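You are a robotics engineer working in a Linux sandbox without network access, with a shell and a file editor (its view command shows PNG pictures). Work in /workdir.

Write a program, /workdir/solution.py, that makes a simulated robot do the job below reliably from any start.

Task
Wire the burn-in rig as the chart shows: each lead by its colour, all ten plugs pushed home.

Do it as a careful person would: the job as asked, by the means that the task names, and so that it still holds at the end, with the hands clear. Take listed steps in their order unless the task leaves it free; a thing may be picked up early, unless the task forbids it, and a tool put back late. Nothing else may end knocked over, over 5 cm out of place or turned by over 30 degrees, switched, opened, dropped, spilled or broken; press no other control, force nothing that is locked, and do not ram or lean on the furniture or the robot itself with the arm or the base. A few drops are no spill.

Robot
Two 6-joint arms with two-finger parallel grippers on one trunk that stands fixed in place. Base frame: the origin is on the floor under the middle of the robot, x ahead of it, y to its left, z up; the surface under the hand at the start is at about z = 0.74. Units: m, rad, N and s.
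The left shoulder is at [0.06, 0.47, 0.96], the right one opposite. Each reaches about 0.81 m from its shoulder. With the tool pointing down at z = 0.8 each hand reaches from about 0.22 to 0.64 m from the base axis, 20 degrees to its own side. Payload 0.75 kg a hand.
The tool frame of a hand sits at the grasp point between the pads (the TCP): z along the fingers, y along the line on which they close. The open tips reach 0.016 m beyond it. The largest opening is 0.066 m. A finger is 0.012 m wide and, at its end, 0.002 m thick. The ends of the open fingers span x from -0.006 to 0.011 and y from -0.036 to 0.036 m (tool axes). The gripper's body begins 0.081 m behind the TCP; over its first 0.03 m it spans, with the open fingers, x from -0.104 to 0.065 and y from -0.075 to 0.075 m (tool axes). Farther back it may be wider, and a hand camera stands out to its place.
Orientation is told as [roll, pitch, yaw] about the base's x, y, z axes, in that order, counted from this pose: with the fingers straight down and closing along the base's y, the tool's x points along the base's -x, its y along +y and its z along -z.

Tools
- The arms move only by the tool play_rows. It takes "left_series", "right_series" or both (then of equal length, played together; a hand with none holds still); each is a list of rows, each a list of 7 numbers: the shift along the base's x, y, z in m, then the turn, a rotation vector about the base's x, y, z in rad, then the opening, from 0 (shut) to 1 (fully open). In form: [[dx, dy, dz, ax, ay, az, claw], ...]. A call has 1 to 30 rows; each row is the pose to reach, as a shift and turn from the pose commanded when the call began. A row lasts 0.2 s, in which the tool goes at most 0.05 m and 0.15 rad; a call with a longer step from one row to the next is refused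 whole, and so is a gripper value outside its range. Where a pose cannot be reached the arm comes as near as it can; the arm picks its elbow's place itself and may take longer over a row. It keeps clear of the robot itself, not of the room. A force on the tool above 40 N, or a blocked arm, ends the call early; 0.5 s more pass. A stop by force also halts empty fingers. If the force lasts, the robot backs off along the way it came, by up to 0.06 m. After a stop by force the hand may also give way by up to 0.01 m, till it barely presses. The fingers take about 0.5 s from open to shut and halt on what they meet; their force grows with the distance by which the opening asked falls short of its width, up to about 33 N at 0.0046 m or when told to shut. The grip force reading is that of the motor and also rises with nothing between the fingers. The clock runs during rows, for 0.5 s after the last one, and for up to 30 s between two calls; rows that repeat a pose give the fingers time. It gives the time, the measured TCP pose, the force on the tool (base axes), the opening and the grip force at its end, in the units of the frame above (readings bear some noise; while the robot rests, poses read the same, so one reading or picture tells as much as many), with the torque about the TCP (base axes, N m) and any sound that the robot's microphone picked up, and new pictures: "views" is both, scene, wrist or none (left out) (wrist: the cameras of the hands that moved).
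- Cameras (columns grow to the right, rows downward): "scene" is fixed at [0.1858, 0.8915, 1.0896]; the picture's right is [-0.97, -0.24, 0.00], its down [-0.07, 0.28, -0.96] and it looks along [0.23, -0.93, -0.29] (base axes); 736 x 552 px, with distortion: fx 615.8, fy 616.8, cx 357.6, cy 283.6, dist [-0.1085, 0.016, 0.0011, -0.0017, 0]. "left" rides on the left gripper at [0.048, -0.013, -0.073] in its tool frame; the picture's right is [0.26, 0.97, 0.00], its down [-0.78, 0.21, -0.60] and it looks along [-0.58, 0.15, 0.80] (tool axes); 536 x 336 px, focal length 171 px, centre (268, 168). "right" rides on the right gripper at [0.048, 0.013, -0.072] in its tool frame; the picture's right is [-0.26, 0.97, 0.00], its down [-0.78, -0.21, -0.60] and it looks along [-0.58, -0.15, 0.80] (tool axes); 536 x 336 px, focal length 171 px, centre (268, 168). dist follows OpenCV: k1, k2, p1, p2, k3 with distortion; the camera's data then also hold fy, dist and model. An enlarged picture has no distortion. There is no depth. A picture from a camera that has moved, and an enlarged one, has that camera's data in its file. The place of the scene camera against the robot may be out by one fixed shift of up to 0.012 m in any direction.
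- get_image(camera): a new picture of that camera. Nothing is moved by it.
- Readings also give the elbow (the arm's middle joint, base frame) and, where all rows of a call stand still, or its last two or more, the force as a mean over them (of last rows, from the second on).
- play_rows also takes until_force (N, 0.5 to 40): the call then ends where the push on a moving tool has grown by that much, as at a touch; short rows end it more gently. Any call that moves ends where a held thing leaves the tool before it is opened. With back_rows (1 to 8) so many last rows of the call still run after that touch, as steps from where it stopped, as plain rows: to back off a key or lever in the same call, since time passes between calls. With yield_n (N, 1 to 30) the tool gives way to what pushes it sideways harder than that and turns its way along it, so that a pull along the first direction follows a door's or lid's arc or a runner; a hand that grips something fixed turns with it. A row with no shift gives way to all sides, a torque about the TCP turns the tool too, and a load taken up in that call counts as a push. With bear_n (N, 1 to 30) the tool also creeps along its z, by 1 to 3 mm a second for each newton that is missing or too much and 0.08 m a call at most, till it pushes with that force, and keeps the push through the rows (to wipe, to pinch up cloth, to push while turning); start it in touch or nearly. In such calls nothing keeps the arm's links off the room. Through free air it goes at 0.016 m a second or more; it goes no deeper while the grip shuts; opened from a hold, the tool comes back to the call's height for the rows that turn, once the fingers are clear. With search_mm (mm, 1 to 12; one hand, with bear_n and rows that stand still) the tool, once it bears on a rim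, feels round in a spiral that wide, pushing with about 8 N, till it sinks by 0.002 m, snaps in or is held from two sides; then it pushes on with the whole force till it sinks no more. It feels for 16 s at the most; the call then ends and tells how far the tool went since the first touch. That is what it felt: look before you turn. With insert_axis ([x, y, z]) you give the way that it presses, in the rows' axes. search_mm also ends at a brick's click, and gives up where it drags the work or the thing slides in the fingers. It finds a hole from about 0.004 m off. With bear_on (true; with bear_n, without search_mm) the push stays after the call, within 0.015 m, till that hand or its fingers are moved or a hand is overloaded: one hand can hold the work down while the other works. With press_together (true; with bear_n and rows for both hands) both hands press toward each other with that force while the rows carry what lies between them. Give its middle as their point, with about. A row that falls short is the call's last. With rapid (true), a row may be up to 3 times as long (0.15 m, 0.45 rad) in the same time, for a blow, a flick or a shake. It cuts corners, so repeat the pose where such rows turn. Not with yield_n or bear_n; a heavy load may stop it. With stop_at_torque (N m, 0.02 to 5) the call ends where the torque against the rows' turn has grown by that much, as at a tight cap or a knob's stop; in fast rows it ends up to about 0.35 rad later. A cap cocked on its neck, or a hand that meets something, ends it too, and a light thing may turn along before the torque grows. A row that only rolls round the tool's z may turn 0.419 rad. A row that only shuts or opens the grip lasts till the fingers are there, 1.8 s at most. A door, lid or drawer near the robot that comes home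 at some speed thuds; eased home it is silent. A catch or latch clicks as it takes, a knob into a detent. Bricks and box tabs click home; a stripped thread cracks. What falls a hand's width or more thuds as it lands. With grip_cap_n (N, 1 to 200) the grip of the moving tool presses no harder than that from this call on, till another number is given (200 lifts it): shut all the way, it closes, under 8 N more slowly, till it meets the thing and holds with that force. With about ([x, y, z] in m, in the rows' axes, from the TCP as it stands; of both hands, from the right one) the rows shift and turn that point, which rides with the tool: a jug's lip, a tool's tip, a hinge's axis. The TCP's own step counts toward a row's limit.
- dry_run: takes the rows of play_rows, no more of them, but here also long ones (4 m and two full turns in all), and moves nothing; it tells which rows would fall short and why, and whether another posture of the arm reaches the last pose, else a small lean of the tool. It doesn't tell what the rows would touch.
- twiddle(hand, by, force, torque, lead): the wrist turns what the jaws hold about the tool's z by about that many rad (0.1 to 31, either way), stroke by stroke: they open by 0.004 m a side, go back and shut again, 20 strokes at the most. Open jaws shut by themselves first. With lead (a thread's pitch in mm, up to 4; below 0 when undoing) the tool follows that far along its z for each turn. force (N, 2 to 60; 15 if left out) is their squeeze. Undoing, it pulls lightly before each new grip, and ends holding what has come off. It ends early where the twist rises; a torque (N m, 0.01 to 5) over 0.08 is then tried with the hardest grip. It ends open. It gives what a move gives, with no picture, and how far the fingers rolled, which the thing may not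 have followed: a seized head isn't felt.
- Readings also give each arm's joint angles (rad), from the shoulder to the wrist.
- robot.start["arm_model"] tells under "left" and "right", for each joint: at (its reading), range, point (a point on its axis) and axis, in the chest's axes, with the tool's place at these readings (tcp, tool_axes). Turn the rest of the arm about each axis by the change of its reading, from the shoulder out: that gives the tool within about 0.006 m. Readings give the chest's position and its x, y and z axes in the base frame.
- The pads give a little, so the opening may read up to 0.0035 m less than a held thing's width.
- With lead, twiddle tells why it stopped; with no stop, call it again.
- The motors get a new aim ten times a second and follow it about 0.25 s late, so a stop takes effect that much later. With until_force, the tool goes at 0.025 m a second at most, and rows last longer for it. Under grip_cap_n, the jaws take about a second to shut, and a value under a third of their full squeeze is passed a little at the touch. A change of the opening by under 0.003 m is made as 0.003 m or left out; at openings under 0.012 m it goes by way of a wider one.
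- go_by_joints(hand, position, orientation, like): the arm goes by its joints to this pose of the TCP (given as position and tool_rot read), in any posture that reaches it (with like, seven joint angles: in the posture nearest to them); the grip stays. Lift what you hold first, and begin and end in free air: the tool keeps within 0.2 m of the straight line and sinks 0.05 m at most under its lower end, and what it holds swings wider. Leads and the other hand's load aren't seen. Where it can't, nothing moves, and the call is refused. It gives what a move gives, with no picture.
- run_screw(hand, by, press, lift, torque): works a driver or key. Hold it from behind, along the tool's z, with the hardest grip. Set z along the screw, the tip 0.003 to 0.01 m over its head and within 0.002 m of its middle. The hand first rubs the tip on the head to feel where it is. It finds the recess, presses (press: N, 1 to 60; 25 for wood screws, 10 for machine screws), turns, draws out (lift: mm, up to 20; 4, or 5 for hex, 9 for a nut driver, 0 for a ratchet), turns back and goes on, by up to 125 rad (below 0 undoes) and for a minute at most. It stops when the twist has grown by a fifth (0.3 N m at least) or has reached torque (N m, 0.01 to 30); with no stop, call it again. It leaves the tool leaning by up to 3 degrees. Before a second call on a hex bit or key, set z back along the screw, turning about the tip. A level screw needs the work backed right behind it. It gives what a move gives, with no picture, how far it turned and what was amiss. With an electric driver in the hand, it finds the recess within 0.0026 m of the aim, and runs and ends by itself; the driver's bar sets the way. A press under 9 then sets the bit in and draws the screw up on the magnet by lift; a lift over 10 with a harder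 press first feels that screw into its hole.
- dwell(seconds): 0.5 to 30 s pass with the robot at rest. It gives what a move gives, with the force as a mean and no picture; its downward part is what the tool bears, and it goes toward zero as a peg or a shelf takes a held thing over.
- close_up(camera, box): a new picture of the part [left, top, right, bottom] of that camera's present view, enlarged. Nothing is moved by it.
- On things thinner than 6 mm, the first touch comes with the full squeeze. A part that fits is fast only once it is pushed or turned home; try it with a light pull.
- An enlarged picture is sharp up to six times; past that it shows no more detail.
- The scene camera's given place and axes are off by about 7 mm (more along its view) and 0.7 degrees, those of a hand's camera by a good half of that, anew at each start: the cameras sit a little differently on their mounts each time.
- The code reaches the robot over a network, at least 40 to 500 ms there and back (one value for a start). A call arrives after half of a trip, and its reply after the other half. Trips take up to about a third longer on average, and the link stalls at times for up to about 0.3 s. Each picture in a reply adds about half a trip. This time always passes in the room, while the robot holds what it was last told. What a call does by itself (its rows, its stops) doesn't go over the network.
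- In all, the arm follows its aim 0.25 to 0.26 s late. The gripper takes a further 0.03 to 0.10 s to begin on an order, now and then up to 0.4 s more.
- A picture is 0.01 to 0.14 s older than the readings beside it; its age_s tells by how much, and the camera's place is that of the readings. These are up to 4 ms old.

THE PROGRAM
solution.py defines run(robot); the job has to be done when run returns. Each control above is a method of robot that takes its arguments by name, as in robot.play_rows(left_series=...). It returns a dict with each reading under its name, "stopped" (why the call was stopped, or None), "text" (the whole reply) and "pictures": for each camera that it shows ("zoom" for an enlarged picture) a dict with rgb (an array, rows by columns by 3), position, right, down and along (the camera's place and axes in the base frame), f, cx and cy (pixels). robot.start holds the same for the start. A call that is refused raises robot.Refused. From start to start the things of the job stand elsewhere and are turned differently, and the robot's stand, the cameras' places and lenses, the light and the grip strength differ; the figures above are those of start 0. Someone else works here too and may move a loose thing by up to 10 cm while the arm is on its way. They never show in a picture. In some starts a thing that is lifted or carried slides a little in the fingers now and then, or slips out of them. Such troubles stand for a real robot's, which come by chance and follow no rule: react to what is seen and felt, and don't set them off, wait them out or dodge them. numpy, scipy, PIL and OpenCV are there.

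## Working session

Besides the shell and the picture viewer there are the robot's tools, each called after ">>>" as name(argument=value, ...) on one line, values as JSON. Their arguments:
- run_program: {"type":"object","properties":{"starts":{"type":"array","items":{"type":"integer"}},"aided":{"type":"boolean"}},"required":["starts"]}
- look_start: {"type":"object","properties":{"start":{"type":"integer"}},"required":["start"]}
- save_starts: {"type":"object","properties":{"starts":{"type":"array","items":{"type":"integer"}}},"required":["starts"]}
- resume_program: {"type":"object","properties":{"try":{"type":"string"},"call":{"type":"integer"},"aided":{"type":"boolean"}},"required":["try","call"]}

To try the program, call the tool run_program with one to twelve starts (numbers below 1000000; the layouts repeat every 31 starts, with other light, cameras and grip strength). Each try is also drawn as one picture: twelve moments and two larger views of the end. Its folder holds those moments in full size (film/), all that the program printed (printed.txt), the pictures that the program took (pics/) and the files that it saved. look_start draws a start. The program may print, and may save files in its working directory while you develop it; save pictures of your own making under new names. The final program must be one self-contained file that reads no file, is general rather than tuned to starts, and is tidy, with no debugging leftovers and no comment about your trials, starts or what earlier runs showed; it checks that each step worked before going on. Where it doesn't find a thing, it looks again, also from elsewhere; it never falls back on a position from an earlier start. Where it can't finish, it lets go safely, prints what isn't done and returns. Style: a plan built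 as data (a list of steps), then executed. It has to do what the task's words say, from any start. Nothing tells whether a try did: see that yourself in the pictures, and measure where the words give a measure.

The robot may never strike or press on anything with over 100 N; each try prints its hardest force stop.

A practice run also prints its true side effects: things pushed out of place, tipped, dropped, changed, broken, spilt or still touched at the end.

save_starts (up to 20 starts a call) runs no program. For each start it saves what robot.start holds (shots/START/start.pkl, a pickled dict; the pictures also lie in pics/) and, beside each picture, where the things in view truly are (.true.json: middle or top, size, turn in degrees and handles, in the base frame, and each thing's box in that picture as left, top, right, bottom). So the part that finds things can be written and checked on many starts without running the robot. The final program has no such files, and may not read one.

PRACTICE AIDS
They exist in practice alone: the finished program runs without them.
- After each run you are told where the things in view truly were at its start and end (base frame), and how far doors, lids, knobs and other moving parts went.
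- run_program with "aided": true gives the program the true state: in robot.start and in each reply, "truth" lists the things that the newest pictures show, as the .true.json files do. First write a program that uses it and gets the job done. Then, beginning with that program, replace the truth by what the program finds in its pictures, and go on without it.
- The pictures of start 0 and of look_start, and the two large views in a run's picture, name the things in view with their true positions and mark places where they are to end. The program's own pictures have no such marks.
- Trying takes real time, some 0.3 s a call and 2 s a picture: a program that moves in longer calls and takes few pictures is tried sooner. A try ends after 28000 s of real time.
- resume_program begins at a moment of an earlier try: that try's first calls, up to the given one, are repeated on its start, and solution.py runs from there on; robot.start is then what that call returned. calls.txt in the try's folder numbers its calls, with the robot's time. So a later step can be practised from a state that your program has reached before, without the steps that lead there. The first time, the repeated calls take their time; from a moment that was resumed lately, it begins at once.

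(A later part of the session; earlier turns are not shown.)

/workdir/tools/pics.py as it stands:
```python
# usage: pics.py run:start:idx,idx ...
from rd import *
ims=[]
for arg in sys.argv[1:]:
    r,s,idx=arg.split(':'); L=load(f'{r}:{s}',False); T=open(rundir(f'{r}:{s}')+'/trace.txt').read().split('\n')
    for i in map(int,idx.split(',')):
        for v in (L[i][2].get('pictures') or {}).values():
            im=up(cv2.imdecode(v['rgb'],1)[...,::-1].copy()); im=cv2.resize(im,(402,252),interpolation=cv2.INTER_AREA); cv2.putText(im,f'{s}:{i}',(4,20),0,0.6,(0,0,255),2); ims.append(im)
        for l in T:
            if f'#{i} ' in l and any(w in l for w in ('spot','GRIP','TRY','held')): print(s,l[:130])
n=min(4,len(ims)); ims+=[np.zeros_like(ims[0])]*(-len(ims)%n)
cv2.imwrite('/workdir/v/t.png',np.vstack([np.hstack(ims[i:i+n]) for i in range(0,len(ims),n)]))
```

>>> run_program(starts=[59,82,61,88,62,63,64,66,70,71,73,75])

```text
start 59: the program ran to its end; ended at 1488 s after 832 calls; force stops 0; side effects: none; picture: runs/045_start59/film.png
truly, at the start (base frame, m): red lead middle [0.267, 0.094, 0.743]; red plug middle [0.238, 0.364, 0.746], turned 6.0 degrees; red plug middle [0.296, -0.176, 0.746], turned -174.0 degrees; yellow lead middle [0.41, 0.059, 0.744]; yellow plug middle [0.391, 0.286, 0.746], turned -7.0 degrees; yellow plug middle [0.431, -0.169, 0.746], turned 178.0 degrees; green lead middle [0.273, -0.177, 0.743]; green plug middle [0.224, 0.089, 0.746], turned 10.0 degrees; green plug middle [0.322, -0.445, 0.746], turned -170.0 degrees; blue lead middle [0.387, -0.086, 0.743]; blue plug middle [0.419, 0.182, 0.746], turned -2.0 degrees; blue plug middle [0.366, -0.355, 0.746], turned 175.0 degrees; white lead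 middle [0.389, 0.008, 0.743]; white plug middle [0.353, 0.362, 0.746], turned 7.0 degrees; white plug middle [0.432, -0.345, 0.746], turned -173.0 degrees
truly, at the end (base frame, m): red lead middle [0.324, 0.121, 0.755]; red plug middle [0.443, 0.285, 0.77], turned -90.0 degrees; red plug middle [0.443, -0.001, 0.77], turned -89.0 degrees; yellow lead middle [0.369, 0.08, 0.756]; yellow plug middle [0.443, 0.175, 0.77], turned -89.0 degrees; yellow plug middle [0.443, 0.085, 0.77], turned -94.0 degrees; green lead middle [0.309, -0.082, 0.755]; green plug middle [0.443, -0.041, 0.77], turned -92.0 degrees; green plug middle [0.443, -0.175, 0.77], turned -90.0 degrees; blue lead middle [0.392, -0.085, 0.753]; blue plug middle [0.443, 0.043, 0.771], turned -91.0 degrees; blue plug middle [0.443, -0.285, 0.77], turned 89.0 degrees; white lead middle [0.371, 0.117, 0.755]; white plug middle [0.443, 0.385, 0.769], turned -99.0 degrees; white plug middle [0.444, -0.084, 0.77], turned -90.0 degrees
10 of 10 plugs are home.

start 82: the program ran to its end; ended at 949 s after 610 calls; force stops 0; side effects: none; picture: runs/045_start82/film.png
truly, at the start (base frame, m): red lead middle [0.251, -0.062, 0.743]; red plug middle [0.301, 0.205, 0.746], turned -10.0 degrees; red plug middle [0.202, -0.329, 0.746], turned 170.0 degrees; yellow lead middle [0.421, -0.069, 0.743]; yellow plug middle [0.425, 0.163, 0.746], turned -1.0 degrees; yellow plug middle [0.417, -0.3, 0.746], turned 179.0 degrees; green lead middle [0.381, -0.262, 0.745]; green plug middle [0.381, 0.008, 0.752], turned 7.0 degrees; green plug middle [0.355, -0.532, 0.746], turned 173.0 degrees; blue lead middle [0.384, -0.162, 0.743]; blue plug middle [0.357, 0.108, 0.746], turned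 7.0 degrees; blue plug middle [0.401, -0.433, 0.746], turned -175.0 degrees; white lead middle [0.354, -0.103, 0.742]; white plug middle [0.391, 0.237, 0.746], turned 16.0 degrees; white plug middle [0.314, -0.449, 0.746], turned 174.0 degrees
truly, at the end (base frame, m): red lead middle [0.318, 0.037, 0.754]; red plug middle [0.443, 0.185, 0.77], turned -90.0 degrees; red plug middle [0.443, -0.1, 0.77], turned -89.0 degrees; yellow lead middle [0.399, -0.022, 0.756]; yellow plug middle [0.443, 0.076, 0.77], turned 88.0 degrees; yellow plug middle [0.443, -0.017, 0.77], turned -88.0 degrees; green lead middle [0.317, -0.172, 0.751]; green plug middle [0.443, -0.141, 0.77], turned -93.0 degrees; green plug middle [0.443, -0.275, 0.77], turned -89.0 degrees; blue lead middle [0.34, -0.229, 0.751]; blue plug middle [0.443, -0.058, 0.77], turned -91.0 degrees; blue plug middle [0.443, -0.385, 0.77], turned -89.0 degrees; white lead middle [0.308, 0.031, 0.75]; white plug middle [0.444, 0.285, 0.77], turned -90.0 degrees; white plug middle [0.444, -0.184, 0.77], turned -90.0 degrees
10 of 10 plugs are home.

start 61: the program ran to its end; ended at 942 s after 593 calls; force stops 0; side effects: none; picture: runs/045_start61/film.png
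truly, at the start (base frame, m): red lead middle [0.394, 0.098, 0.743]; red plug middle [0.353, 0.366, 0.746], turned 8.0 degrees; red plug middle [0.446, -0.168, 0.749], turned -166.0 degrees; yellow lead middle [0.419, -0.059, 0.744]; yellow plug middle [0.444, 0.171, 0.746], turned 2.0 degrees; yellow plug middle [0.385, -0.287, 0.746], turned 175.0 degrees; green lead middle [0.261, -0.033, 0.743]; green plug middle [0.228, 0.237, 0.746], turned 7.0 degrees; green plug middle [0.293, -0.302, 0.746], turned -173.0 degrees; blue lead middle [0.443, -0.202, 0.743]; blue plug middle [0.423, 0.068, 0.746], turned 8.0 degrees; blue plug middle [0.46, -0.473, 0.746], turned -176.0 degrees; white lead middle [0.353, -0.139, 0.742]; white plug middle [0.32, 0.217, 0.746], turned 5.0 degrees; white plug middle [0.385, -0.494, 0.746], turned -175.0 degrees
truly, at the end (base frame, m): red lead middle [0.413, 0.039, 0.759]; red plug middle [0.442, 0.235, 0.769], turned -89.0 degrees; red plug middle [0.443, -0.05, 0.77], turned -91.0 degrees; yellow lead middle [0.392, 0.013, 0.768]; yellow plug middle [0.443, 0.126, 0.77], turned -91.0 degrees; yellow plug middle [0.443, 0.034, 0.77], turned -89.0 degrees; green lead middle [0.304, -0.156, 0.753]; green plug middle [0.443, -0.092, 0.77], turned -90.0 degrees; green plug middle [0.443, -0.225, 0.77], turned -90.0 degrees; blue lead middle [0.403, -0.186, 0.751]; blue plug middle [0.442, -0.006, 0.769], turned -95.0 degrees; blue plug middle [0.443, -0.335, 0.77], turned -89.0 degrees; white lead middle [0.365, 0.077, 0.755]; white plug middle [0.443, 0.335, 0.77], turned 90.0 degrees; white plug middle [0.444, -0.133, 0.77], turned -91.0 degrees
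10 of 10 plugs are home.

start 88: the program ran to its end; ended at 1264 s after 775 calls; force stops 0; side effects: none; picture: runs/045_start88/film.png
truly, at the start (base frame, m): red lead middle [0.225, 0.025, 0.743]; red plug middle [0.199, 0.295, 0.746], turned 5.0 degrees; red plug middle [0.251, -0.246, 0.746], turned -175.0 degrees; yellow lead middle [0.379, 0.048, 0.743]; yellow plug middle [0.388, 0.279, 0.746], turned -2.0 degrees; yellow plug middle [0.369, -0.184, 0.746], turned 178.0 degrees; green lead middle [0.189, -0.106, 0.743]; green plug middle [0.193, -0.378, 0.746], turned -179.0 degrees; blue lead middle [0.307, -0.073, 0.743]; blue plug middle [0.297, 0.199, 0.746], turned 2.0 degrees; blue plug middle [0.317, -0.344, 0.746], turned -178.0 degrees; white lead middle [0.328, 0.005, 0.742]; white plug middle [0.295, 0.36, 0.746], turned 5.0 degrees; white plug middle [0.36, -0.35, 0.746], turned -175.0 degrees
truly, at the end (base frame, m): red lead middle [0.269, 0.087, 0.751]; red plug middle [0.393, 0.235, 0.77], turned -90.0 degrees; red plug middle [0.393, -0.05, 0.77], turned -90.0 degrees; yellow lead middle [0.282, 0.057, 0.752]; yellow plug middle [0.393, 0.126, 0.77], turned -92.0 degrees; yellow plug middle [0.393, 0.034, 0.77], turned -89.0 degrees; green lead middle [0.284, -0.226, 0.753]; green plug middle [0.392, -0.092, 0.77], turned -91.0 degrees; green plug middle [0.39, -0.228, 0.769], turned -82.0 degrees; blue lead middle [0.281, -0.157, 0.75]; blue plug middle [0.393, -0.008, 0.77], turned -90.0 degrees; blue plug middle [0.393, -0.335, 0.77], turned -90.0 degrees; white lead middle [0.28, 0.065, 0.749]; white plug middle [0.394, 0.335, 0.77], turned -90.0 degrees; white plug middle [0.394, -0.135, 0.77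], turned -88.0 degrees
10 of 10 plugs are home.

start 62: the program ran to its end; ended at 1314 s after 807 calls; force stops 0; side effects: none; picture: runs/045_start62/film.png
truly, at the start (base frame, m): red lead middle [0.35, 0.078, 0.743]; red plug middle [0.357, 0.349, 0.746], turned -2.0 degrees; red plug middle [0.342, -0.193, 0.746], turned 178.0 degrees; yellow lead middle [0.492, 0.168, 0.743]; yellow plug middle [0.496, 0.4, 0.746], turned -1.0 degrees; yellow plug middle [0.487, -0.063, 0.746], turned 179.0 degrees; green lead middle [0.279, -0.013, 0.743]; green plug middle [0.296, 0.258, 0.746], turned -4.0 degrees; green plug middle [0.261, -0.284, 0.746], turned 176.0 degrees; blue lead middle [0.445, -0.116, 0.743]; blue plug middle [0.463, 0.155, 0.746], turned -4.0 degrees; blue plug middle [0.427, -0.387, 0.746], turned 176.0 degrees; white lead middle [0.406, 0.089, 0.742]; white plug middle [0.444, 0.443, 0.746], turned -6.0 degrees; white plug middle [0.367, -0.266, 0.746], turned 174.0 degrees
truly, at the end (base frame, m): red lead middle [0.368, 0.188, 0.754]; red plug middle [0.493, 0.335, 0.77], turned -90.0 degrees; red plug middle [0.493, 0.05, 0.77], turned -90.0 degrees; yellow lead middle [0.433, 0.147, 0.756]; yellow plug middle [0.493, 0.225, 0.77], turned -90.0 degrees; yellow plug middle [0.493, 0.134, 0.77], turned -91.0 degrees; green lead middle [0.354, -0.05, 0.752]; green plug middle [0.493, 0.008, 0.77], turned -91.0 degrees; green plug middle [0.493, -0.125, 0.77], turned -90.0 degrees; blue lead middle [0.376, -0.069, 0.75]; blue plug middle [0.493, 0.092, 0.769], turned -90.0 degrees; blue plug middle [0.493, -0.235, 0.77], turned -90.0 degrees; white lead middle [0.355, 0.209, 0.749]; white plug middle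 [0.493, 0.435, 0.77], turned -91.0 degrees; white plug middle [0.493, -0.034, 0.77], turned -91.0 degrees
10 of 10 plugs are home.

start 63: the program ran to its end; ended at 1083 s after 634 calls; force stops 0; side effects: none; picture: runs/045_start63/film.png
truly, at the start (base frame, m): red lead middle [0.258, 0.078, 0.743]; red plug middle [0.265, 0.348, 0.746], turned -2.0 degrees; red plug middle [0.244, -0.191, 0.746], turned -176.0 degrees; yellow lead middle [0.433, -0.017, 0.743]; yellow plug middle [0.418, 0.214, 0.746], turned 4.0 degrees; yellow plug middle [0.447, -0.248, 0.746], turned -176.0 degrees; green lead middle [0.263, -0.114, 0.743]; green plug middle [0.22, 0.149, 0.746], turned -6.0 degrees; green plug middle [0.315, -0.377, 0.746], turned -170.0 degrees; blue lead middle [0.36, 0.024, 0.743]; blue plug middle [0.348, 0.288, 0.746], turned -2.0 degrees; blue plug middle [0.37, -0.236, 0.746], turned 162.0 degrees; white lead middle [0.367, 0.039, 0.743]; white plug middle [0.427, 0.389, 0.746], turned -8.0 degrees; white plug middle [0.316, -0.312, 0.746], turned 172.0 degrees
truly, at the end (base frame, m): red lead middle [0.318, 0.142, 0.751]; red plug middle [0.443, 0.285, 0.77], turned -90.0 degrees; red plug middle [0.443, 0.0, 0.77], turned -89.0 degrees; yellow lead middle [0.357, 0.076, 0.754]; yellow plug middle [0.443, 0.175, 0.77], turned -89.0 degrees; yellow plug middle [0.443, 0.083, 0.77], turned -89.0 degrees; green lead middle [0.304, -0.107, 0.752]; green plug middle [0.443, -0.042, 0.77], turned -91.0 degrees; green plug middle [0.443, -0.175, 0.77], turned -90.0 degrees; blue lead middle [0.347, -0.092, 0.751]; blue plug middle [0.443, 0.042, 0.77], turned -89.0 degrees; blue plug middle [0.443, -0.285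, 0.77], turned -90.0 degrees; white lead middle [0.301, 0.141, 0.748]; white plug middle [0.444, 0.385, 0.77], turned -90.0 degrees; white plug middle [0.444, -0.084, 0.77], turned -90.0 degrees
10 of 10 plugs are home.

start 64: the program ran to its end; ended at 1456 s after 687 calls; force stops 0; side effects: none; picture: runs/045_start64/film.png
truly, at the start (base frame, m): red lead middle [0.317, 0.114, 0.743]; red plug middle [0.334, 0.385, 0.746], turned -4.0 degrees; red plug middle [0.273, -0.152, 0.748], turned 158.0 degrees; yellow lead middle [0.419, 0.092, 0.743]; yellow plug middle [0.405, 0.323, 0.746], turned 4.0 degrees; yellow plug middle [0.427, -0.139, 0.746], turned -179.0 degrees; green lead middle [0.258, -0.136, 0.743]; green plug middle [0.251, 0.136, 0.746], turned 2.0 degrees; green plug middle [0.266, -0.407, 0.746], turned -178.0 degrees; blue lead middle [0.446, -0.159, 0.743]; blue plug middle [0.448, 0.113, 0.746], turned 0.0 degrees; blue plug middle [0.443, -0.43, 0.746], turned 180.0 degrees; white lead middle [0.293, -0.042, 0.742]; white plug middle [0.238, 0.31, 0.746], turned 9.0 degrees; white plug middle [0.347, -0.394, 0.746], turned -171.0 degrees; wiring chart middle [0.797, 0.073, 0.873], turned -92.0 degrees
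truly, at the end (base frame, m): red lead middle [0.318, 0.144, 0.751]; red plug middle [0.443, 0.285, 0.77], turned -90.0 degrees; red plug middle [0.443, 0.0, 0.77], turned -91.0 degrees; yellow lead middle [0.326, 0.141, 0.754]; yellow plug middle [0.443, 0.175, 0.77], turned -90.0 degrees; yellow plug middle [0.443, 0.084, 0.77], turned -89.0 degrees; green lead middle [0.304, -0.107, 0.752]; green plug middle [0.443, -0.042, 0.77], turned -90.0 degrees; green plug middle [0.443, -0.175, 0.77], turned -90.0 degrees; blue lead middle [0.337, -0.09, 0.751]; blue plug middle [0.443, 0.043, 0.77], turned -91.0 degrees; blue plug middle [0.442, -0.285, 0.77], turned -91.0 degrees; white lead middle [0.35, 0.112, 0.755]; white plug middle [0.444, 0.385, 0.77], turned 90.0 degrees; white plug middle [0.444, -0.084, 0.77], turned -90.0 degrees
10 of 10 plugs are home.

start 66: the program ran to its end; ended at 2303 s after 1102 calls; force stops 0; side effects: none; picture: runs/045_start66/film.png
truly, at the start (base frame, m): red lead middle [0.382, 0.028, 0.743]; red plug middle [0.413, 0.298, 0.746], turned -7.0 degrees; red plug middle [0.351, -0.242, 0.746], turned 173.0 degrees; yellow lead middle [0.465, 0.103, 0.743]; yellow plug middle [0.488, 0.334, 0.746], turned -2.0 degrees; yellow plug middle [0.429, -0.125, 0.746], turned 171.0 degrees; green lead middle [0.291, 0.01, 0.743]; green plug middle [0.301, 0.281, 0.746], turned -2.0 degrees; green plug middle [0.281, -0.262, 0.746], turned 178.0 degrees; blue lead middle [0.42, -0.116, 0.743]; blue plug middle [0.413, 0.155, 0.746], turned 2.0 degrees; blue plug middle [0.428, -0.388, 0.746], turned -178.0 degrees; white lead middle [0.436, -0.158, 0.744]; white plug middle [0.256, 0.065, 0.746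], turned 84.0 degrees; white plug middle [0.452, -0.498, 0.746], turned 179.0 degrees
truly, at the end (base frame, m): red lead middle [0.373, 0.081, 0.752]; red plug middle [0.493, 0.235, 0.77], turned -90.0 degrees; red plug middle [0.493, -0.05, 0.77], turned -89.0 degrees; yellow lead middle [0.392, 0.031, 0.755]; yellow plug middle [0.493, 0.125, 0.77], turned -91.0 degrees; yellow plug middle [0.493, 0.033, 0.77], turned -88.0 degrees; green lead middle [0.363, -0.124, 0.754]; green plug middle [0.493, -0.092, 0.77], turned -91.0 degrees; green plug middle [0.493, -0.225, 0.77], turned -90.0 degrees; blue lead middle [0.38, -0.157, 0.752]; blue plug middle [0.493, -0.008, 0.77], turned -91.0 degrees; blue plug middle [0.493, -0.335, 0.77], turned -90.0 degrees; white lead middle [0.269, -0.031, 0.655]; white plug middle [0.493, -0.133, 0.769], turned -92.0 degrees
CAP 9

start 70: the program ran to its end; ended at 1298 s after 722 calls; force stops 0; side effects: none; picture: runs/045_start70/film.png
truly, at the start (base frame, m): red lead middle [0.266, 0.032, 0.743]; red plug middle [0.285, 0.301, 0.746], turned -5.0 degrees; red plug middle [0.242, -0.238, 0.746], turned 175.0 degrees; yellow lead middle [0.434, 0.116, 0.743]; yellow plug middle [0.436, 0.348, 0.746], turned 0.0 degrees; yellow plug middle [0.445, -0.115, 0.746], turned -175.0 degrees; green lead middle [0.247, -0.051, 0.743]; green plug middle [0.264, 0.219, 0.748], turned 5.0 degrees; green plug middle [0.219, -0.321, 0.746], turned 175.0 degrees; blue lead middle [0.405, 0.053, 0.743]; blue plug middle [0.383, 0.323, 0.746], turned 2.0 degrees; blue plug middle [0.428, -0.217, 0.746], turned -176.0 degrees; white lead middle [0.403, 0.101, 0.744]; white plug middle [0.417, 0.454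, 0.746], turned -3.0 degrees; white plug middle [0.377, -0.252, 0.746], turned 177.0 degrees
truly, at the end (base frame, m): red lead middle [0.318, 0.14, 0.752]; red plug middle [0.443, 0.285, 0.77], turned -90.0 degrees; red plug middle [0.443, 0.0, 0.77], turned -90.0 degrees; yellow lead middle [0.352, 0.068, 0.753]; yellow plug middle [0.443, 0.174, 0.77], turned -88.0 degrees; yellow plug middle [0.443, 0.084, 0.769], turned -89.0 degrees; green lead middle [0.307, -0.089, 0.753]; green plug middle [0.443, -0.042, 0.77], turned -91.0 degrees; green plug middle [0.443, -0.175, 0.77], turned -90.0 degrees; blue lead middle [0.375, -0.071, 0.754]; blue plug middle [0.443, 0.042, 0.77], turned -90.0 degrees; blue plug middle [0.443, -0.285, 0.77], turned -91.0 degrees; white lead middle [0.303, 0.142, 0.748]; white plug middle [0.443, 0.385, 0.77], turned -90.0 degrees; white plug middle [0.444, -0.084, 0.77], turned -90.0 degrees
10 of 10 plugs are home.

start 71: the program ran to its end; ended at 1091 s after 699 calls; force stops 0; side effects: none; picture: runs/045_start71/film.png
truly, at the start (base frame, m): red lead middle [0.376, 0.158, 0.743]; red plug middle [0.341, 0.427, 0.746], turned 8.0 degrees; red plug middle [0.416, -0.11, 0.746], turned -175.0 degrees; yellow lead middle [0.437, -0.045, 0.743]; yellow plug middle [0.443, 0.186, 0.746], turned -1.0 degrees; yellow plug middle [0.431, -0.277, 0.746], turned 179.0 degrees; green lead middle [0.242, -0.002, 0.743]; green plug middle [0.242, 0.269, 0.746], turned 0.0 degrees; green plug middle [0.242, -0.274, 0.746], turned -180.0 degrees; blue lead middle [0.404, -0.021, 0.743]; blue plug middle [0.435, 0.248, 0.746], turned -8.0 degrees; blue plug middle [0.364, -0.289, 0.746], turned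 175.0 degrees; white lead middle [0.377, -0.052, 0.742]; white plug middle [0.337, 0.301, 0.746], turned 7.0 degrees; white plug middle [0.421, -0.403, 0.746], turned -175.0 degrees
truly, at the end (base frame, m): red lead middle [0.32, 0.15, 0.751]; red plug middle [0.443, 0.285, 0.77], turned -90.0 degrees; red plug middle [0.443, 0.0, 0.77], turned -89.0 degrees; yellow lead middle [0.358, 0.06, 0.757]; yellow plug middle [0.443, 0.175, 0.77], turned -89.0 degrees; yellow plug middle [0.442, 0.082, 0.77], turned -85.0 degrees; green lead middle [0.304, -0.109, 0.753]; green plug middle [0.443, -0.042, 0.771], turned -91.0 degrees; green plug middle [0.443, -0.175, 0.77], turned -90.0 degrees; blue lead middle [0.374, -0.073, 0.754]; blue plug middle [0.443, 0.042, 0.77], turned -89.0 degrees; blue plug middle [0.443, -0.284, 0.77], turned -91.0 degrees; white lead middle [0.373, 0.104, 0.749]; white plug middle [0.443, 0.385, 0.77], turned 90.0 degrees; white plug middle [0.444, -0.084, 0.77], turned -90.0 degrees
10 of 10 plugs are home.

start 73: the program ran to its end; ended at 1577 s after 898 calls; force stops 1, the hardest at 40 N; side effects: none; picture: runs/045_start73/film.png
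truly, at the start (base frame, m): red lead middle [0.362, 0.012, 0.743]; red plug middle [0.381, 0.283, 0.746], turned -8.0 degrees; red plug middle [0.357, -0.259, 0.746], turned 179.0 degrees; yellow lead middle [0.473, -0.001, 0.743]; yellow plug middle [0.483, 0.23, 0.746], turned -3.0 degrees; yellow plug middle [0.476, -0.232, 0.746], turned -174.0 degrees; green lead middle [0.297, -0.138, 0.743]; green plug middle [0.281, 0.133, 0.746], turned 3.0 degrees; green plug middle [0.313, -0.409, 0.746], turned -177.0 degrees; blue lead middle [0.452, -0.216, 0.743]; blue plug middle [0.408, 0.051, 0.746], turned 8.0 degrees; blue plug middle [0.488, -0.486, 0.746], turned -172.0 degrees; white lead middle [0.38, 0.017, 0.742]; white plug middle [0.345, 0.37, 0.746], turned 8.0 degrees; white plug middle [0.441, -0.329, 0.746], turned -156.0 degrees
truly, at the end (base frame, m): red lead middle [0.396, 0.047, 0.752]; red plug middle [0.493, 0.234, 0.77], turned -88.0 degrees; red plug middle [0.493, -0.051, 0.77], turned -87.0 degrees; yellow lead middle [0.4, 0.035, 0.754]; yellow plug middle [0.493, 0.125, 0.769], turned -90.0 degrees; yellow plug middle [0.492, 0.033, 0.77], turned -86.0 degrees; green lead middle [0.356, -0.176, 0.75]; green plug middle [0.493, -0.092, 0.77], turned -89.0 degrees; green plug middle [0.493, -0.225, 0.77], turned -89.0 degrees; blue lead middle [0.418, -0.15, 0.768]; blue plug middle [0.493, -0.008, 0.77], turned -89.0 degrees; blue plug middle [0.493, -0.334, 0.77], turned -92.0 degrees; white lead middle [0.381, 0.09, 0.749]; white plug middle [0.492, 0.335, 0.77], turned -89.0 degrees; white plug middle [0.494, -0.134, 0.77], turned -89.0 degrees
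10 of 10 plugs are home.

start 75: the program ran to its end; ended at 1065 s after 601 calls; force stops 0; side effects: none; picture: runs/045_start75/film.png
truly, at the start (base frame, m): red lead middle [0.301, 0.073, 0.743]; red plug middle [0.315, 0.344, 0.746], turned -3.0 degrees; red plug middle [0.286, -0.198, 0.746], turned 177.0 degrees; yellow lead middle [0.383, -0.026, 0.744]; yellow plug middle [0.402, 0.205, 0.746], turned -3.0 degrees; yellow plug middle [0.337, -0.251, 0.746], turned 158.0 degrees; green lead middle [0.239, -0.066, 0.743]; green plug middle [0.25, 0.205, 0.746], turned -2.0 degrees; green plug middle [0.227, -0.338, 0.746], turned 178.0 degrees; blue lead middle [0.412, -0.137, 0.743]; blue plug middle [0.43, 0.131, 0.746], turned 6.0 degrees; blue plug middle [0.38, -0.406, 0.746], turned 176.0 degrees; white lead middle [0.402, -0.048, 0.743]; white plug middle [0.359, 0.306, 0.746], turned 7.0 degrees; white plug middle [0.452, -0.401, 0.746], turned -173.0 degrees
truly, at the end (base frame, m): red lead middle [0.318, 0.09, 0.752]; red plug middle [0.443, 0.235, 0.77], turned -90.0 degrees; red plug middle [0.443, -0.05, 0.771], turned -90.0 degrees; yellow lead middle [0.324, 0.083, 0.755]; yellow plug middle [0.443, 0.126, 0.77], turned -91.0 degrees; yellow plug middle [0.443, 0.034, 0.77], turned -89.0 degrees; green lead middle [0.304, -0.153, 0.752]; green plug middle [0.443, -0.092, 0.77], turned -90.0 degrees; green plug middle [0.443, -0.225, 0.77], turned -90.0 degrees; blue lead middle [0.407, -0.155, 0.749]; blue plug middle [0.443, -0.007, 0.771], turned -94.0 degrees; blue plug middle [0.444, -0.335, 0.77], turned -89.0 degrees; white lead middle [0.392, 0.053, 0.75]; white plug middle [0.444, 0.335,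 0.77], turned 83.0 degrees; white plug middle [0.444, -0.134, 0.77], turned -90.0 degrees
10 of 10 plugs are home.
```

```bash
cd /workdir; python tools/stat.py 45; cat tools/seq.sh; grep -n "STOP\|HEARD thud" runs/045*/trace.txt | cut -c1-200
```

```text
59 1484s  w>SDC:rd+ y>S1:r(5.0)rrr(5.4)r(6.5)<thud>d^xrd+ b>S2:r(2.9)d+ y>DB:d+ b>DD:d+ w>PDC:d+ g>DC:d+ r>S3:d+ r>DA:r(20.2)d+ g>S4:r(5.0)d+
61 938s  r>S3:r(4.8)d+ y>DB:r(2.4)d+ b>S2:d+ w>SDC:d+ y>S1:d+ b>DD:d+ r>DA:d+ w>PDC:d+ g>DC:d+ g>S4:r(19.8)d+
62 1309s  y>DB:r(5.3)d+ b>S2:d+ y>S1:r(5.6)rd+ w>PDC:d+ b>DD:d+ w>SDC:?T(0.0)?T(2.0)r(0.0)xd+ r>S3:rrd+ r>DA:r(5.9)d+ g>S4:r(6.2)d+ g>DC:rd+
63 1079s  y>S1:r(6.1)d+ w>PDC:rd+ y>DB:d+ b>S2:r(5.7)d+ b>DD:d+ w>SDC:d+ g>DC:d+ r>DA:d+ r>S3:r(20.2)d+ g>S4:r(19.8)d+
64 1450s  b>S2:r(6.4)d+ b>DD:d+ y>S1:r(21.2)d(20.4)!d(20.8)xrd+ y>DB:d+ w>SDC:d+ r>DA:d+ r>S3:d+ g>DC:d(20.0)+ g>S4:rxr(5.6)d+ w>PDC:d+
66 2299s  y>S1:r(6.0)d+ w>SDC:d+ b>DD:d+ b>S2:dc!d+ y>DB:r(5.8)d+ r>DA:d+ r>S3:d+ g>S4:rd+ g>DC:d+ w>PDC:GT(0.4)GT(0.0)GT(0.2)GT(0.0)GT(0.0)GT(0.0)GT(1.5)GT(0.1)
70 1293s  y>S1:r(5.7)d+ y>DB:r(0.0)xr(4.9)d+ w>PDC:d+ b>S2:d+ w>SDC:d+ b>DD:r(5.7)d+ g>S4:rd+ r>S3:r(20.3)Sr(20.0)d+ r>DA:r(5.7)d+ g>DC:r(20.0)d+
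71 1087s  y>DB:r(5.9)d+ b>S2:r(5.9)d+ y>S1:r^(0.0)xr(1.1)xr(5.2)rd+ r>S3:d+ w>SDC:d+ b>DD:d+ r>DA:d+ w>PDC:d+ g>DC:r(19.6)d+ g>S4:r(20.0)d+
73 1573s  y>DB:r(5.6)dn+ w>SDC:d+ b>DD:d+ b>S2:d+ y>S1:rd+ r>DA:F<pop>d+ r>S3:d+ w>PDC:d+ g>DC:d+ g>S4:d+[F] b>S2:d(11.0)xr(0.0)xr(5.6)dxr(0.0)xr(0.0)xGT(2.4)r(6.2)d+
75 1061s  w>SDC:rd+ b>S2:r(5.1)d+ y>DB:d+ b>DD:d+ w>PDC:d+ y>S1:d+ r>DA:d+ r>S3:d+ g>S4:r(19.7)d+ g>DC:rd+
82 945s  b>DD:d+ g>S4:d+ y>S1:d+ b>S2:d+ y>DB:r(0.0)xr(20.0)d+ g>DC:d+ w>SDC:d+ w>PDC:d+ r>S3:r(4.7)d+ r>DA:r(6.3)d+
88 1260s  y>DB:r(5.3)d+ y>S1:d+ w>SDC:d+ b>DD:dc!d+ b>S2:r(6.5)d+ w>PDC:d+ r>S3:r(19.6)d+ r>DA:r(5.8)d+ g>DC:r(5.8)d+ g>S4:GT(0.0)GT(2.6)r(5.3)d+
# usage: seq.sh run start [colour]
d=$(printf "/workdir/runs/%03d_start%s" $1 $2)
grep -v -E "spot|sight|label|held|PROBE|near|push|chart| grip |lowered| close " $d/trace.txt | cut -c1-150 | awk '{k=$3} k=="place"||k=="bend"{keep[k]=$0; next} k=="gripped"{print keep["bend"], keep["place"]; keep["bend"]=keep["place"]=""; print $1,$2,$3,$4; next} k=="TRY"{next} {print}' | grep -v '^ *$'
python pics.py $1:$2:$(grep " close " $d/trace.txt | awk '{print substr($2,2)}' | uniq | head -16 | paste -sd,) >/dev/null
runs/045_start59/trace.txt:258: 489 #225 HEARD thud
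runs/045_start70/trace.txt:448: 888 #482 STOP stopped in row 2 (right hand): the held thing left the tool; the commanded pose is now the measured one
runs/045_start73/trace.txt:341: 593 #339 STOP stopped in row 6 (left hand): the force on the tool passed its limit at 40 N (the readings are from after the stop); the commanded pose is now the measure
```

View /workdir/runs/045_start66/film.png

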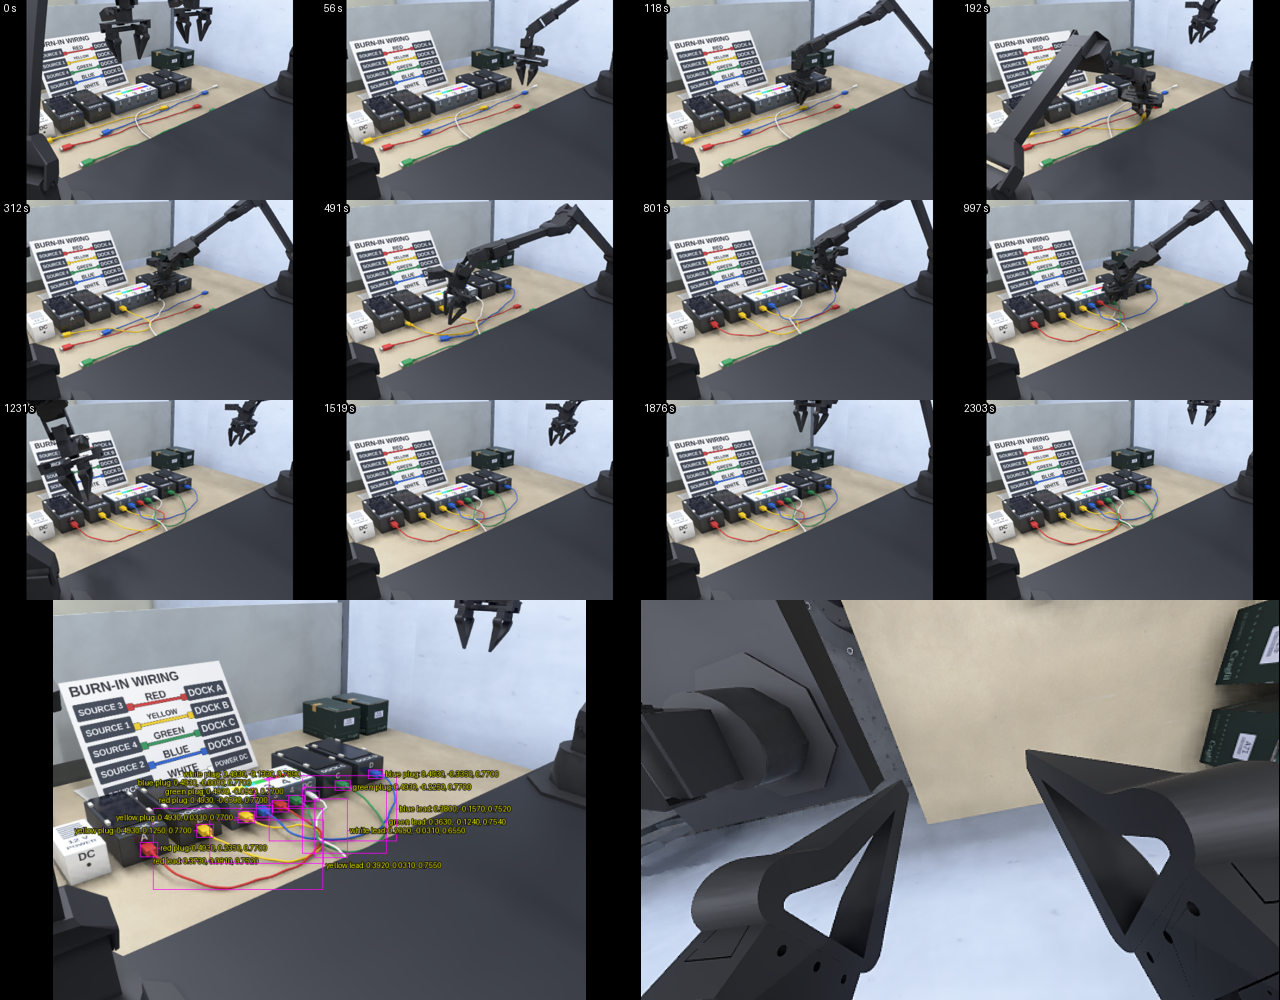

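```bash
cd /workdir/tools; sh seq.sh 45 66 | cut -c1-210; grep -n "white" ../runs/045_start66/trace.txt | head -30 | cut -c1-150; cat pics.py
```

```text
  15 #7 seat 208 [ 2.7 -0.4 1.8 -2.8 2. 3.8]
  20 #10 lock 0.95
  59 #30 seat 211 [ 6.2 1. -4.4 6.5 4. 1.4]
  64 #33 lock 0.96
 112 #58 GRIP [-79. -74.8 6. ] -98.89 0.00 0.00 (right relay 39.00 0.00 0 0.00 12.00 8.50)
 112 #58 bend 0.05  112 #58 place 5.31 ([-180. -75. 6.] -45.00)
133 #58 gripped 6.00
 155 #58 laid 6.00 [-1. -0.2 0.8 -4.2 -0.7 2.2]
 172 #86 GRIP [-184.9 -86.5 3. ] -64.27 0.00 0.00 (left direct 14.00 0.45 0.00 0.00 12.00 8.50)
192 #86 gripped 18.80
 240 #106 HEARD snap
 242 #106 snap [ 1.2 -0.2 -0.4 -3.2 -2. 3.3]
 245 #106 SEATED SOURCE 1
 258 #133 GRIP [ -55.3 -446.2 7.2] -91.42 0.00 0.00 (right direct 14.00 0.45 0.00 0.00 12.00 8.50)
276 #133 gripped 10.40
 328 #153 HEARD snap
 330 #153 snap [ 0.8 0.1 -0.2 1.4 -3.8 5.4]
 334 #153 SEATED SOURCE DC
 343 #177 GRIP [ -80.2 -336.7 6.1] -88.69 0.00 0.00 (right direct 14.00 0.45 0.00 0.00 12.00 8.50)
363 #177 gripped 18.80
 401 #198 HEARD snap
 402 #198 snap [ 0.9 0.4 0. -1.4 -0.1 -0. ]
 407 #198 SEATED DOCK D
 419 #222 GRIP [-96.7 199.5 5.6] 90.68 0.00 0.00 (left direct 14.00 0.55 0.00 0.00 7.00 8.50)
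439 #222 gripped 18.90
 450 #237 cannot 10.67 [ 1. 1.1 0.7 -0.5 1.1 1.1]
 450 #237 INSERT FAILED 18.90
 473 #237 laid 18.80 [-0.4 0.7 1.5 5.7 2. 5.6]
 491 #253 GRIP [-169.6 178.1 7.1] 67.20 0.00 0.00 (right direct 14.00 0.45 0.00 0.00 12.00 8.50)
 450 #237 bend -0.05  450 #237 place 3.20 ([-165. 180. 6.] 45.00)
511 #253 gripped 18.90
 556 #274 HEARD snap
 558 #274 snap [ 0.6 0. -0. -3.6 -4.2 2. ]
 562 #274 SEATED SOURCE 2
 584 #303 GRIP [-13.1 229. 11.7] 11.58 0.00 0.72 (left relay 39.00 0.20 0 -0.72 12.00 8.50)
 584 #303 bend 0.20  584 #303 place 6.05 ([-60. 330. 6.] 0.00)
605 #303 gripped 5.80
 628 #303 laid 5.70 [ 2.5 -3.3 0.5 1.4 -9.1 -3.4]
 643 #332 GRIP [-53.8 330.4 5.3] 18.85 0.00 0.00 (left direct 14.00 0.45 0.00 0.00 12.00 8.50)
663 #332 gripped 18.90
 706 #353 HEARD snap
 707 #353 snap [ 1. -0.3 -0.2 0. -1.2 0.6]
 711 #353 SEATED DOCK B
 720 #376 GRIP [-107.5 347.2 5.8] 93.52 0.00 0.00 (left direct 14.00 0.45 0.00 0.00 12.00 8.50)
740 #376 gripped 18.90
 780 #395 HEARD snap
 781 #395 snap [ 1.1 -0.3 0.3 4.7 1. 3.7]
 785 #395 SEATED DOCK A
 798 #421 GRIP [-158.3 -183.2 6.1] -90.53 0.00 0.00 (right direct 14.00 0.45 0.00 0.00 12.00 8.50)
817 #421 gripped 18.80
 864 #439 HEARD snap
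 865 #439 snap [ 0.5 -0. -0. 8.5 1.5 -6. ]
 870 #439 SEATED SOURCE 3
 895 #468 GRIP [-206.3 331.5 3.9] 88.08 0.00 0.00 (left relay 14.00 0.00 0 0 12.00 8.50)
 895 #468 bend 0.05  895 #468 place 8.84 ([-210. 210. 6.] 90.00)
918 #468 gripped 18.80
 933 #468 laid 18.80 [-0.2 0.8 0.6 1.8 1.5 1.2]
 953 #491 GRIP [-210. 217.4 6.6] 72.26 0.00 0.00 (right direct 14.00 0.55 0.00 0.00 12.00 8.50)
975 #491 gripped 18.80
1022 #512 HEARD snap
1024 #512 snap [ 0.6 0.1 -0.2 -4.6 7.6 -1.6]
1028 #512 SEATED SOURCE 4
1043 #537 GRIP [-233.3 -290.3 5.3] -81.23 0.00 0.00 (right direct 14.00 0.45 0.00 0.00 12.00 8.50)
1033 #533 bend -0.05 1038 #535 place 2.58 ([-195. -315. 6.] -90.00)
1062 #537 gripped 18.80
1106 #555 HEARD snap
1107 #555 snap [ 1. 0. -0.4 2.8 2.7 -4.1]
1111 #555 SEATED DOCK C
1223 #624 NO GRIP None
1223 #624 TUG 13 [-0.3 0.1 0. ] ([-247.6 56.3 16.5] (left relay 14.00 0.35 0 0 13.00 8.50)) [-132.3 137.1 2. ] [-0.2 0.1 0. ]
1252 #624 gripped 0.40
1372 #691 NO GRIP None
1372 #691 TUG 13 [-0.3 0.1 0. ] ([-205.1 46.3 14.4] (left relay 14.00 0 3.14 0 13.00 8.50)) [-92.4 127.2 2. ] [-0.2 0.1 0. ]
1395 #691 gripped 0.00
1511 #752 NO GRIP None
1511 #752 TUG 14 [-0.3 0.1 0. ] ([-241.4 61.2 14.4] (left relay 14.00 0 3.14 0 13.00 8.50)) [-114.2 104.5 2. ] [-0.2 0.1 0. ]
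1540 #752 gripped 0.20
1657 #817 NO GRIP None
1657 #817 TUG 14 [-0.3 0.1 0. ] ([-230.7 58.1 14.4] (left relay 14.00 0 3.14 0 13.00 8.50)) [-118. 139.2 2. ] [-0.2 0.1 0. ]
1680 #817 gripped 0.00
1796 #878 NO GRIP None
1796 #878 TUG 14 [-0.3 0.1 0. ] ([-209.9 50.8 14.4] (left relay 14.00 0 3.14 0 13.00 8.50)) [-97.3 131.4 2. ] [-0.2 0.1 0. ]
1825 #878 gripped 0.00
1941 #944 NO GRIP None
1941 #944 TUG 13 [-0.3 0.1 0. ] ([-229.8 59. 14.4] (left relay 14.00 0 3.14 0 13.00 8.50)) [-117.2 139.9 2. ] [-0.2 0.1 0. ]
1964 #944 gripped 0.00
2083 #1005 NO GRIP None
2083 #1005 TUG 14 [-0.3 0.1 0. ] ([-80.7 -40.5 14.4] (right relay 14.00 0 0 0 13.00 8.50)) [ -84.1 -211.3 2. ] [-0.2 -0. 0. ]
2109 #1005 gripped 1.50
2132 #1005 laid 1.50 [ 0.5 2. 0.7 5.7 -7. 3.4]
2244 #1080 NO GRIP None
2244 #1080 TUG 13 [-0.3 0. 0. ] ([-232.8 27.1 14.4] (left relay 14.00 0 3.14 0 13.00 8.50)) [-120.7 106.3 2. ] [-0.2 0.1 0. ]
2268 #1080 gripped 0.10
8:  35 #18 spot white 1.00 1.00 [-265.8 116.1 5.7] 174.00 0.00 0.00
12:  38 #20 spot white 1.00 1.00 [-266. 117. 5.9] 174.00 0.00 0.00
25:  79 #41 spot white 1.00 0.99 [-266.7 116.7 6.3] 174.00 0.00 0.00
35:  90 #47 spot white 1.00 1.00 [ -58. -461.8 6.1] 270.00 0.00 0.00
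159: 245 #106 TRY white SOURCE DC
161: 254 #131 spot white 1.00 1.00 [ -57.6 -462.2 6. ] 270.00 0.00 0.00
277: 578 #301 spot white 0.66 0.51 [ 23.4 433. 6. ] 198.00 0.00 0.00
477:1111 #555 TRY white POWER DC
493:1142 #588 spot white 1.00 0.44 [144.5 424.9 10.8] 0.00 0.54 0.00
494:1142 #588 spot white 0.90 0.60 [ 18.8 425.5 5.9] 180.00 0.00 0.00
495:1142 #588 spot white 0.72 0.34 [ 54.2 425.7 5.9] 192.00 0.00 0.00
496:1142 #588 spot white 0.72 0.35 [ 90.4 425.8 6. ] 168.00 0.00 0.00
497:1142 #588 spot white 0.84 0.42 [ 45.1 323.6 64.2] 180.00 0.00 0.00
501:1146 #590 spot white 0.59 0.29 [ 37.9 243.1 64.1] 186.00 0.00 0.00
506:1151 #592 spot white 0.86 0.34 [ 99.6 143.5 64.2] 0.00 0.00 0.00
507:1151 #592 spot white 0.64 0.32 [ 35.4 143.8 64.1] 174.00 0.00 0.00
517:1168 #597 spot white 1.00 0.59 [ 5.8 -82. 6. ] 0.00 0.00 0.00
546:1256 #624 TRY white POWER DC
558:1283 #649 spot white 1.00 0.69 [ 3.3 -86.4 12.6] 0.00 0.00 0.00
569:1303 #659 spot white 1.00 0.60 [ 1.1 -82.5 17. ] 0.00 0.13 0.00
570:1303 #659 spot white 0.58 0.36 [ 13.1 -172.5 66.7] 270.00 0.72 0.00
576:1308 #661 spot white 1.00 0.82 [ 0.4 -86. 17.2] 0.00 0.16 0.00
585:1324 #666 spot white 0.62 0.31 [ 36.8 243.1 64. ] 186.00 0.00 0.00
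588:1328 #668 spot white 0.96 0.43 [143.6 425.5 10.9] 0.00 0.54 0.00
589:1328 #668 spot white 0.90 0.61 [ 17.6 426. 5.8] 186.00 0.00 0.00
590:1328 #668 spot white 0.75 0.39 [ 39. 425.1 10.7] 192.00 0.67 0.00
591:1328 #668 spot white 0.69 0.33 [110.4 426.6 5.9] 348.00 0.00 0.00
592:1328 #668 spot white 0.83 0.43 [ 35.4 315.2 64.1] 180.00 0.00 0.00
609:1399 #691 TRY white POWER DC
621:1420 #710 spot white 1.00 0.67 [ 3.2 -85.9 13.3] 0.00 0.00 0.00
# usage: pics.py run:start:idx,idx ...
from rd import *
ims=[]
for arg in sys.argv[1:]:
    r,s,idx=arg.split(':'); L=load(f'{r}:{s}',False); T=open(rundir(f'{r}:{s}')+'/trace.txt').read().split('\n')
    for i in map(int,idx.split(',')):
        for v in (L[i][2].get('pictures') or {}).values():
            im=up(cv2.imdecode(v['rgb'],1)[...,::-1].copy()); im=cv2.resize(im,(402,252),interpolation=cv2.INTER_AREA); cv2.putText(im,f'{s}:{i}',(4,20),0,0.6,(0,0,255),2); ims.append(im)
        for l in T:
            if f'#{i} ' in l and any(w in l for w in ('spot','GRIP','TRY','held')): print(s,l[:130])
n=min(4,len(ims)); ims+=[np.zeros_like(ims[0])]*(-len(ims)%n)
cv2.imwrite('/workdir/v/t.png',np.vstack([np.hstack(ims[i:i+n]) for i in range(0,len(ims),n)]))
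```

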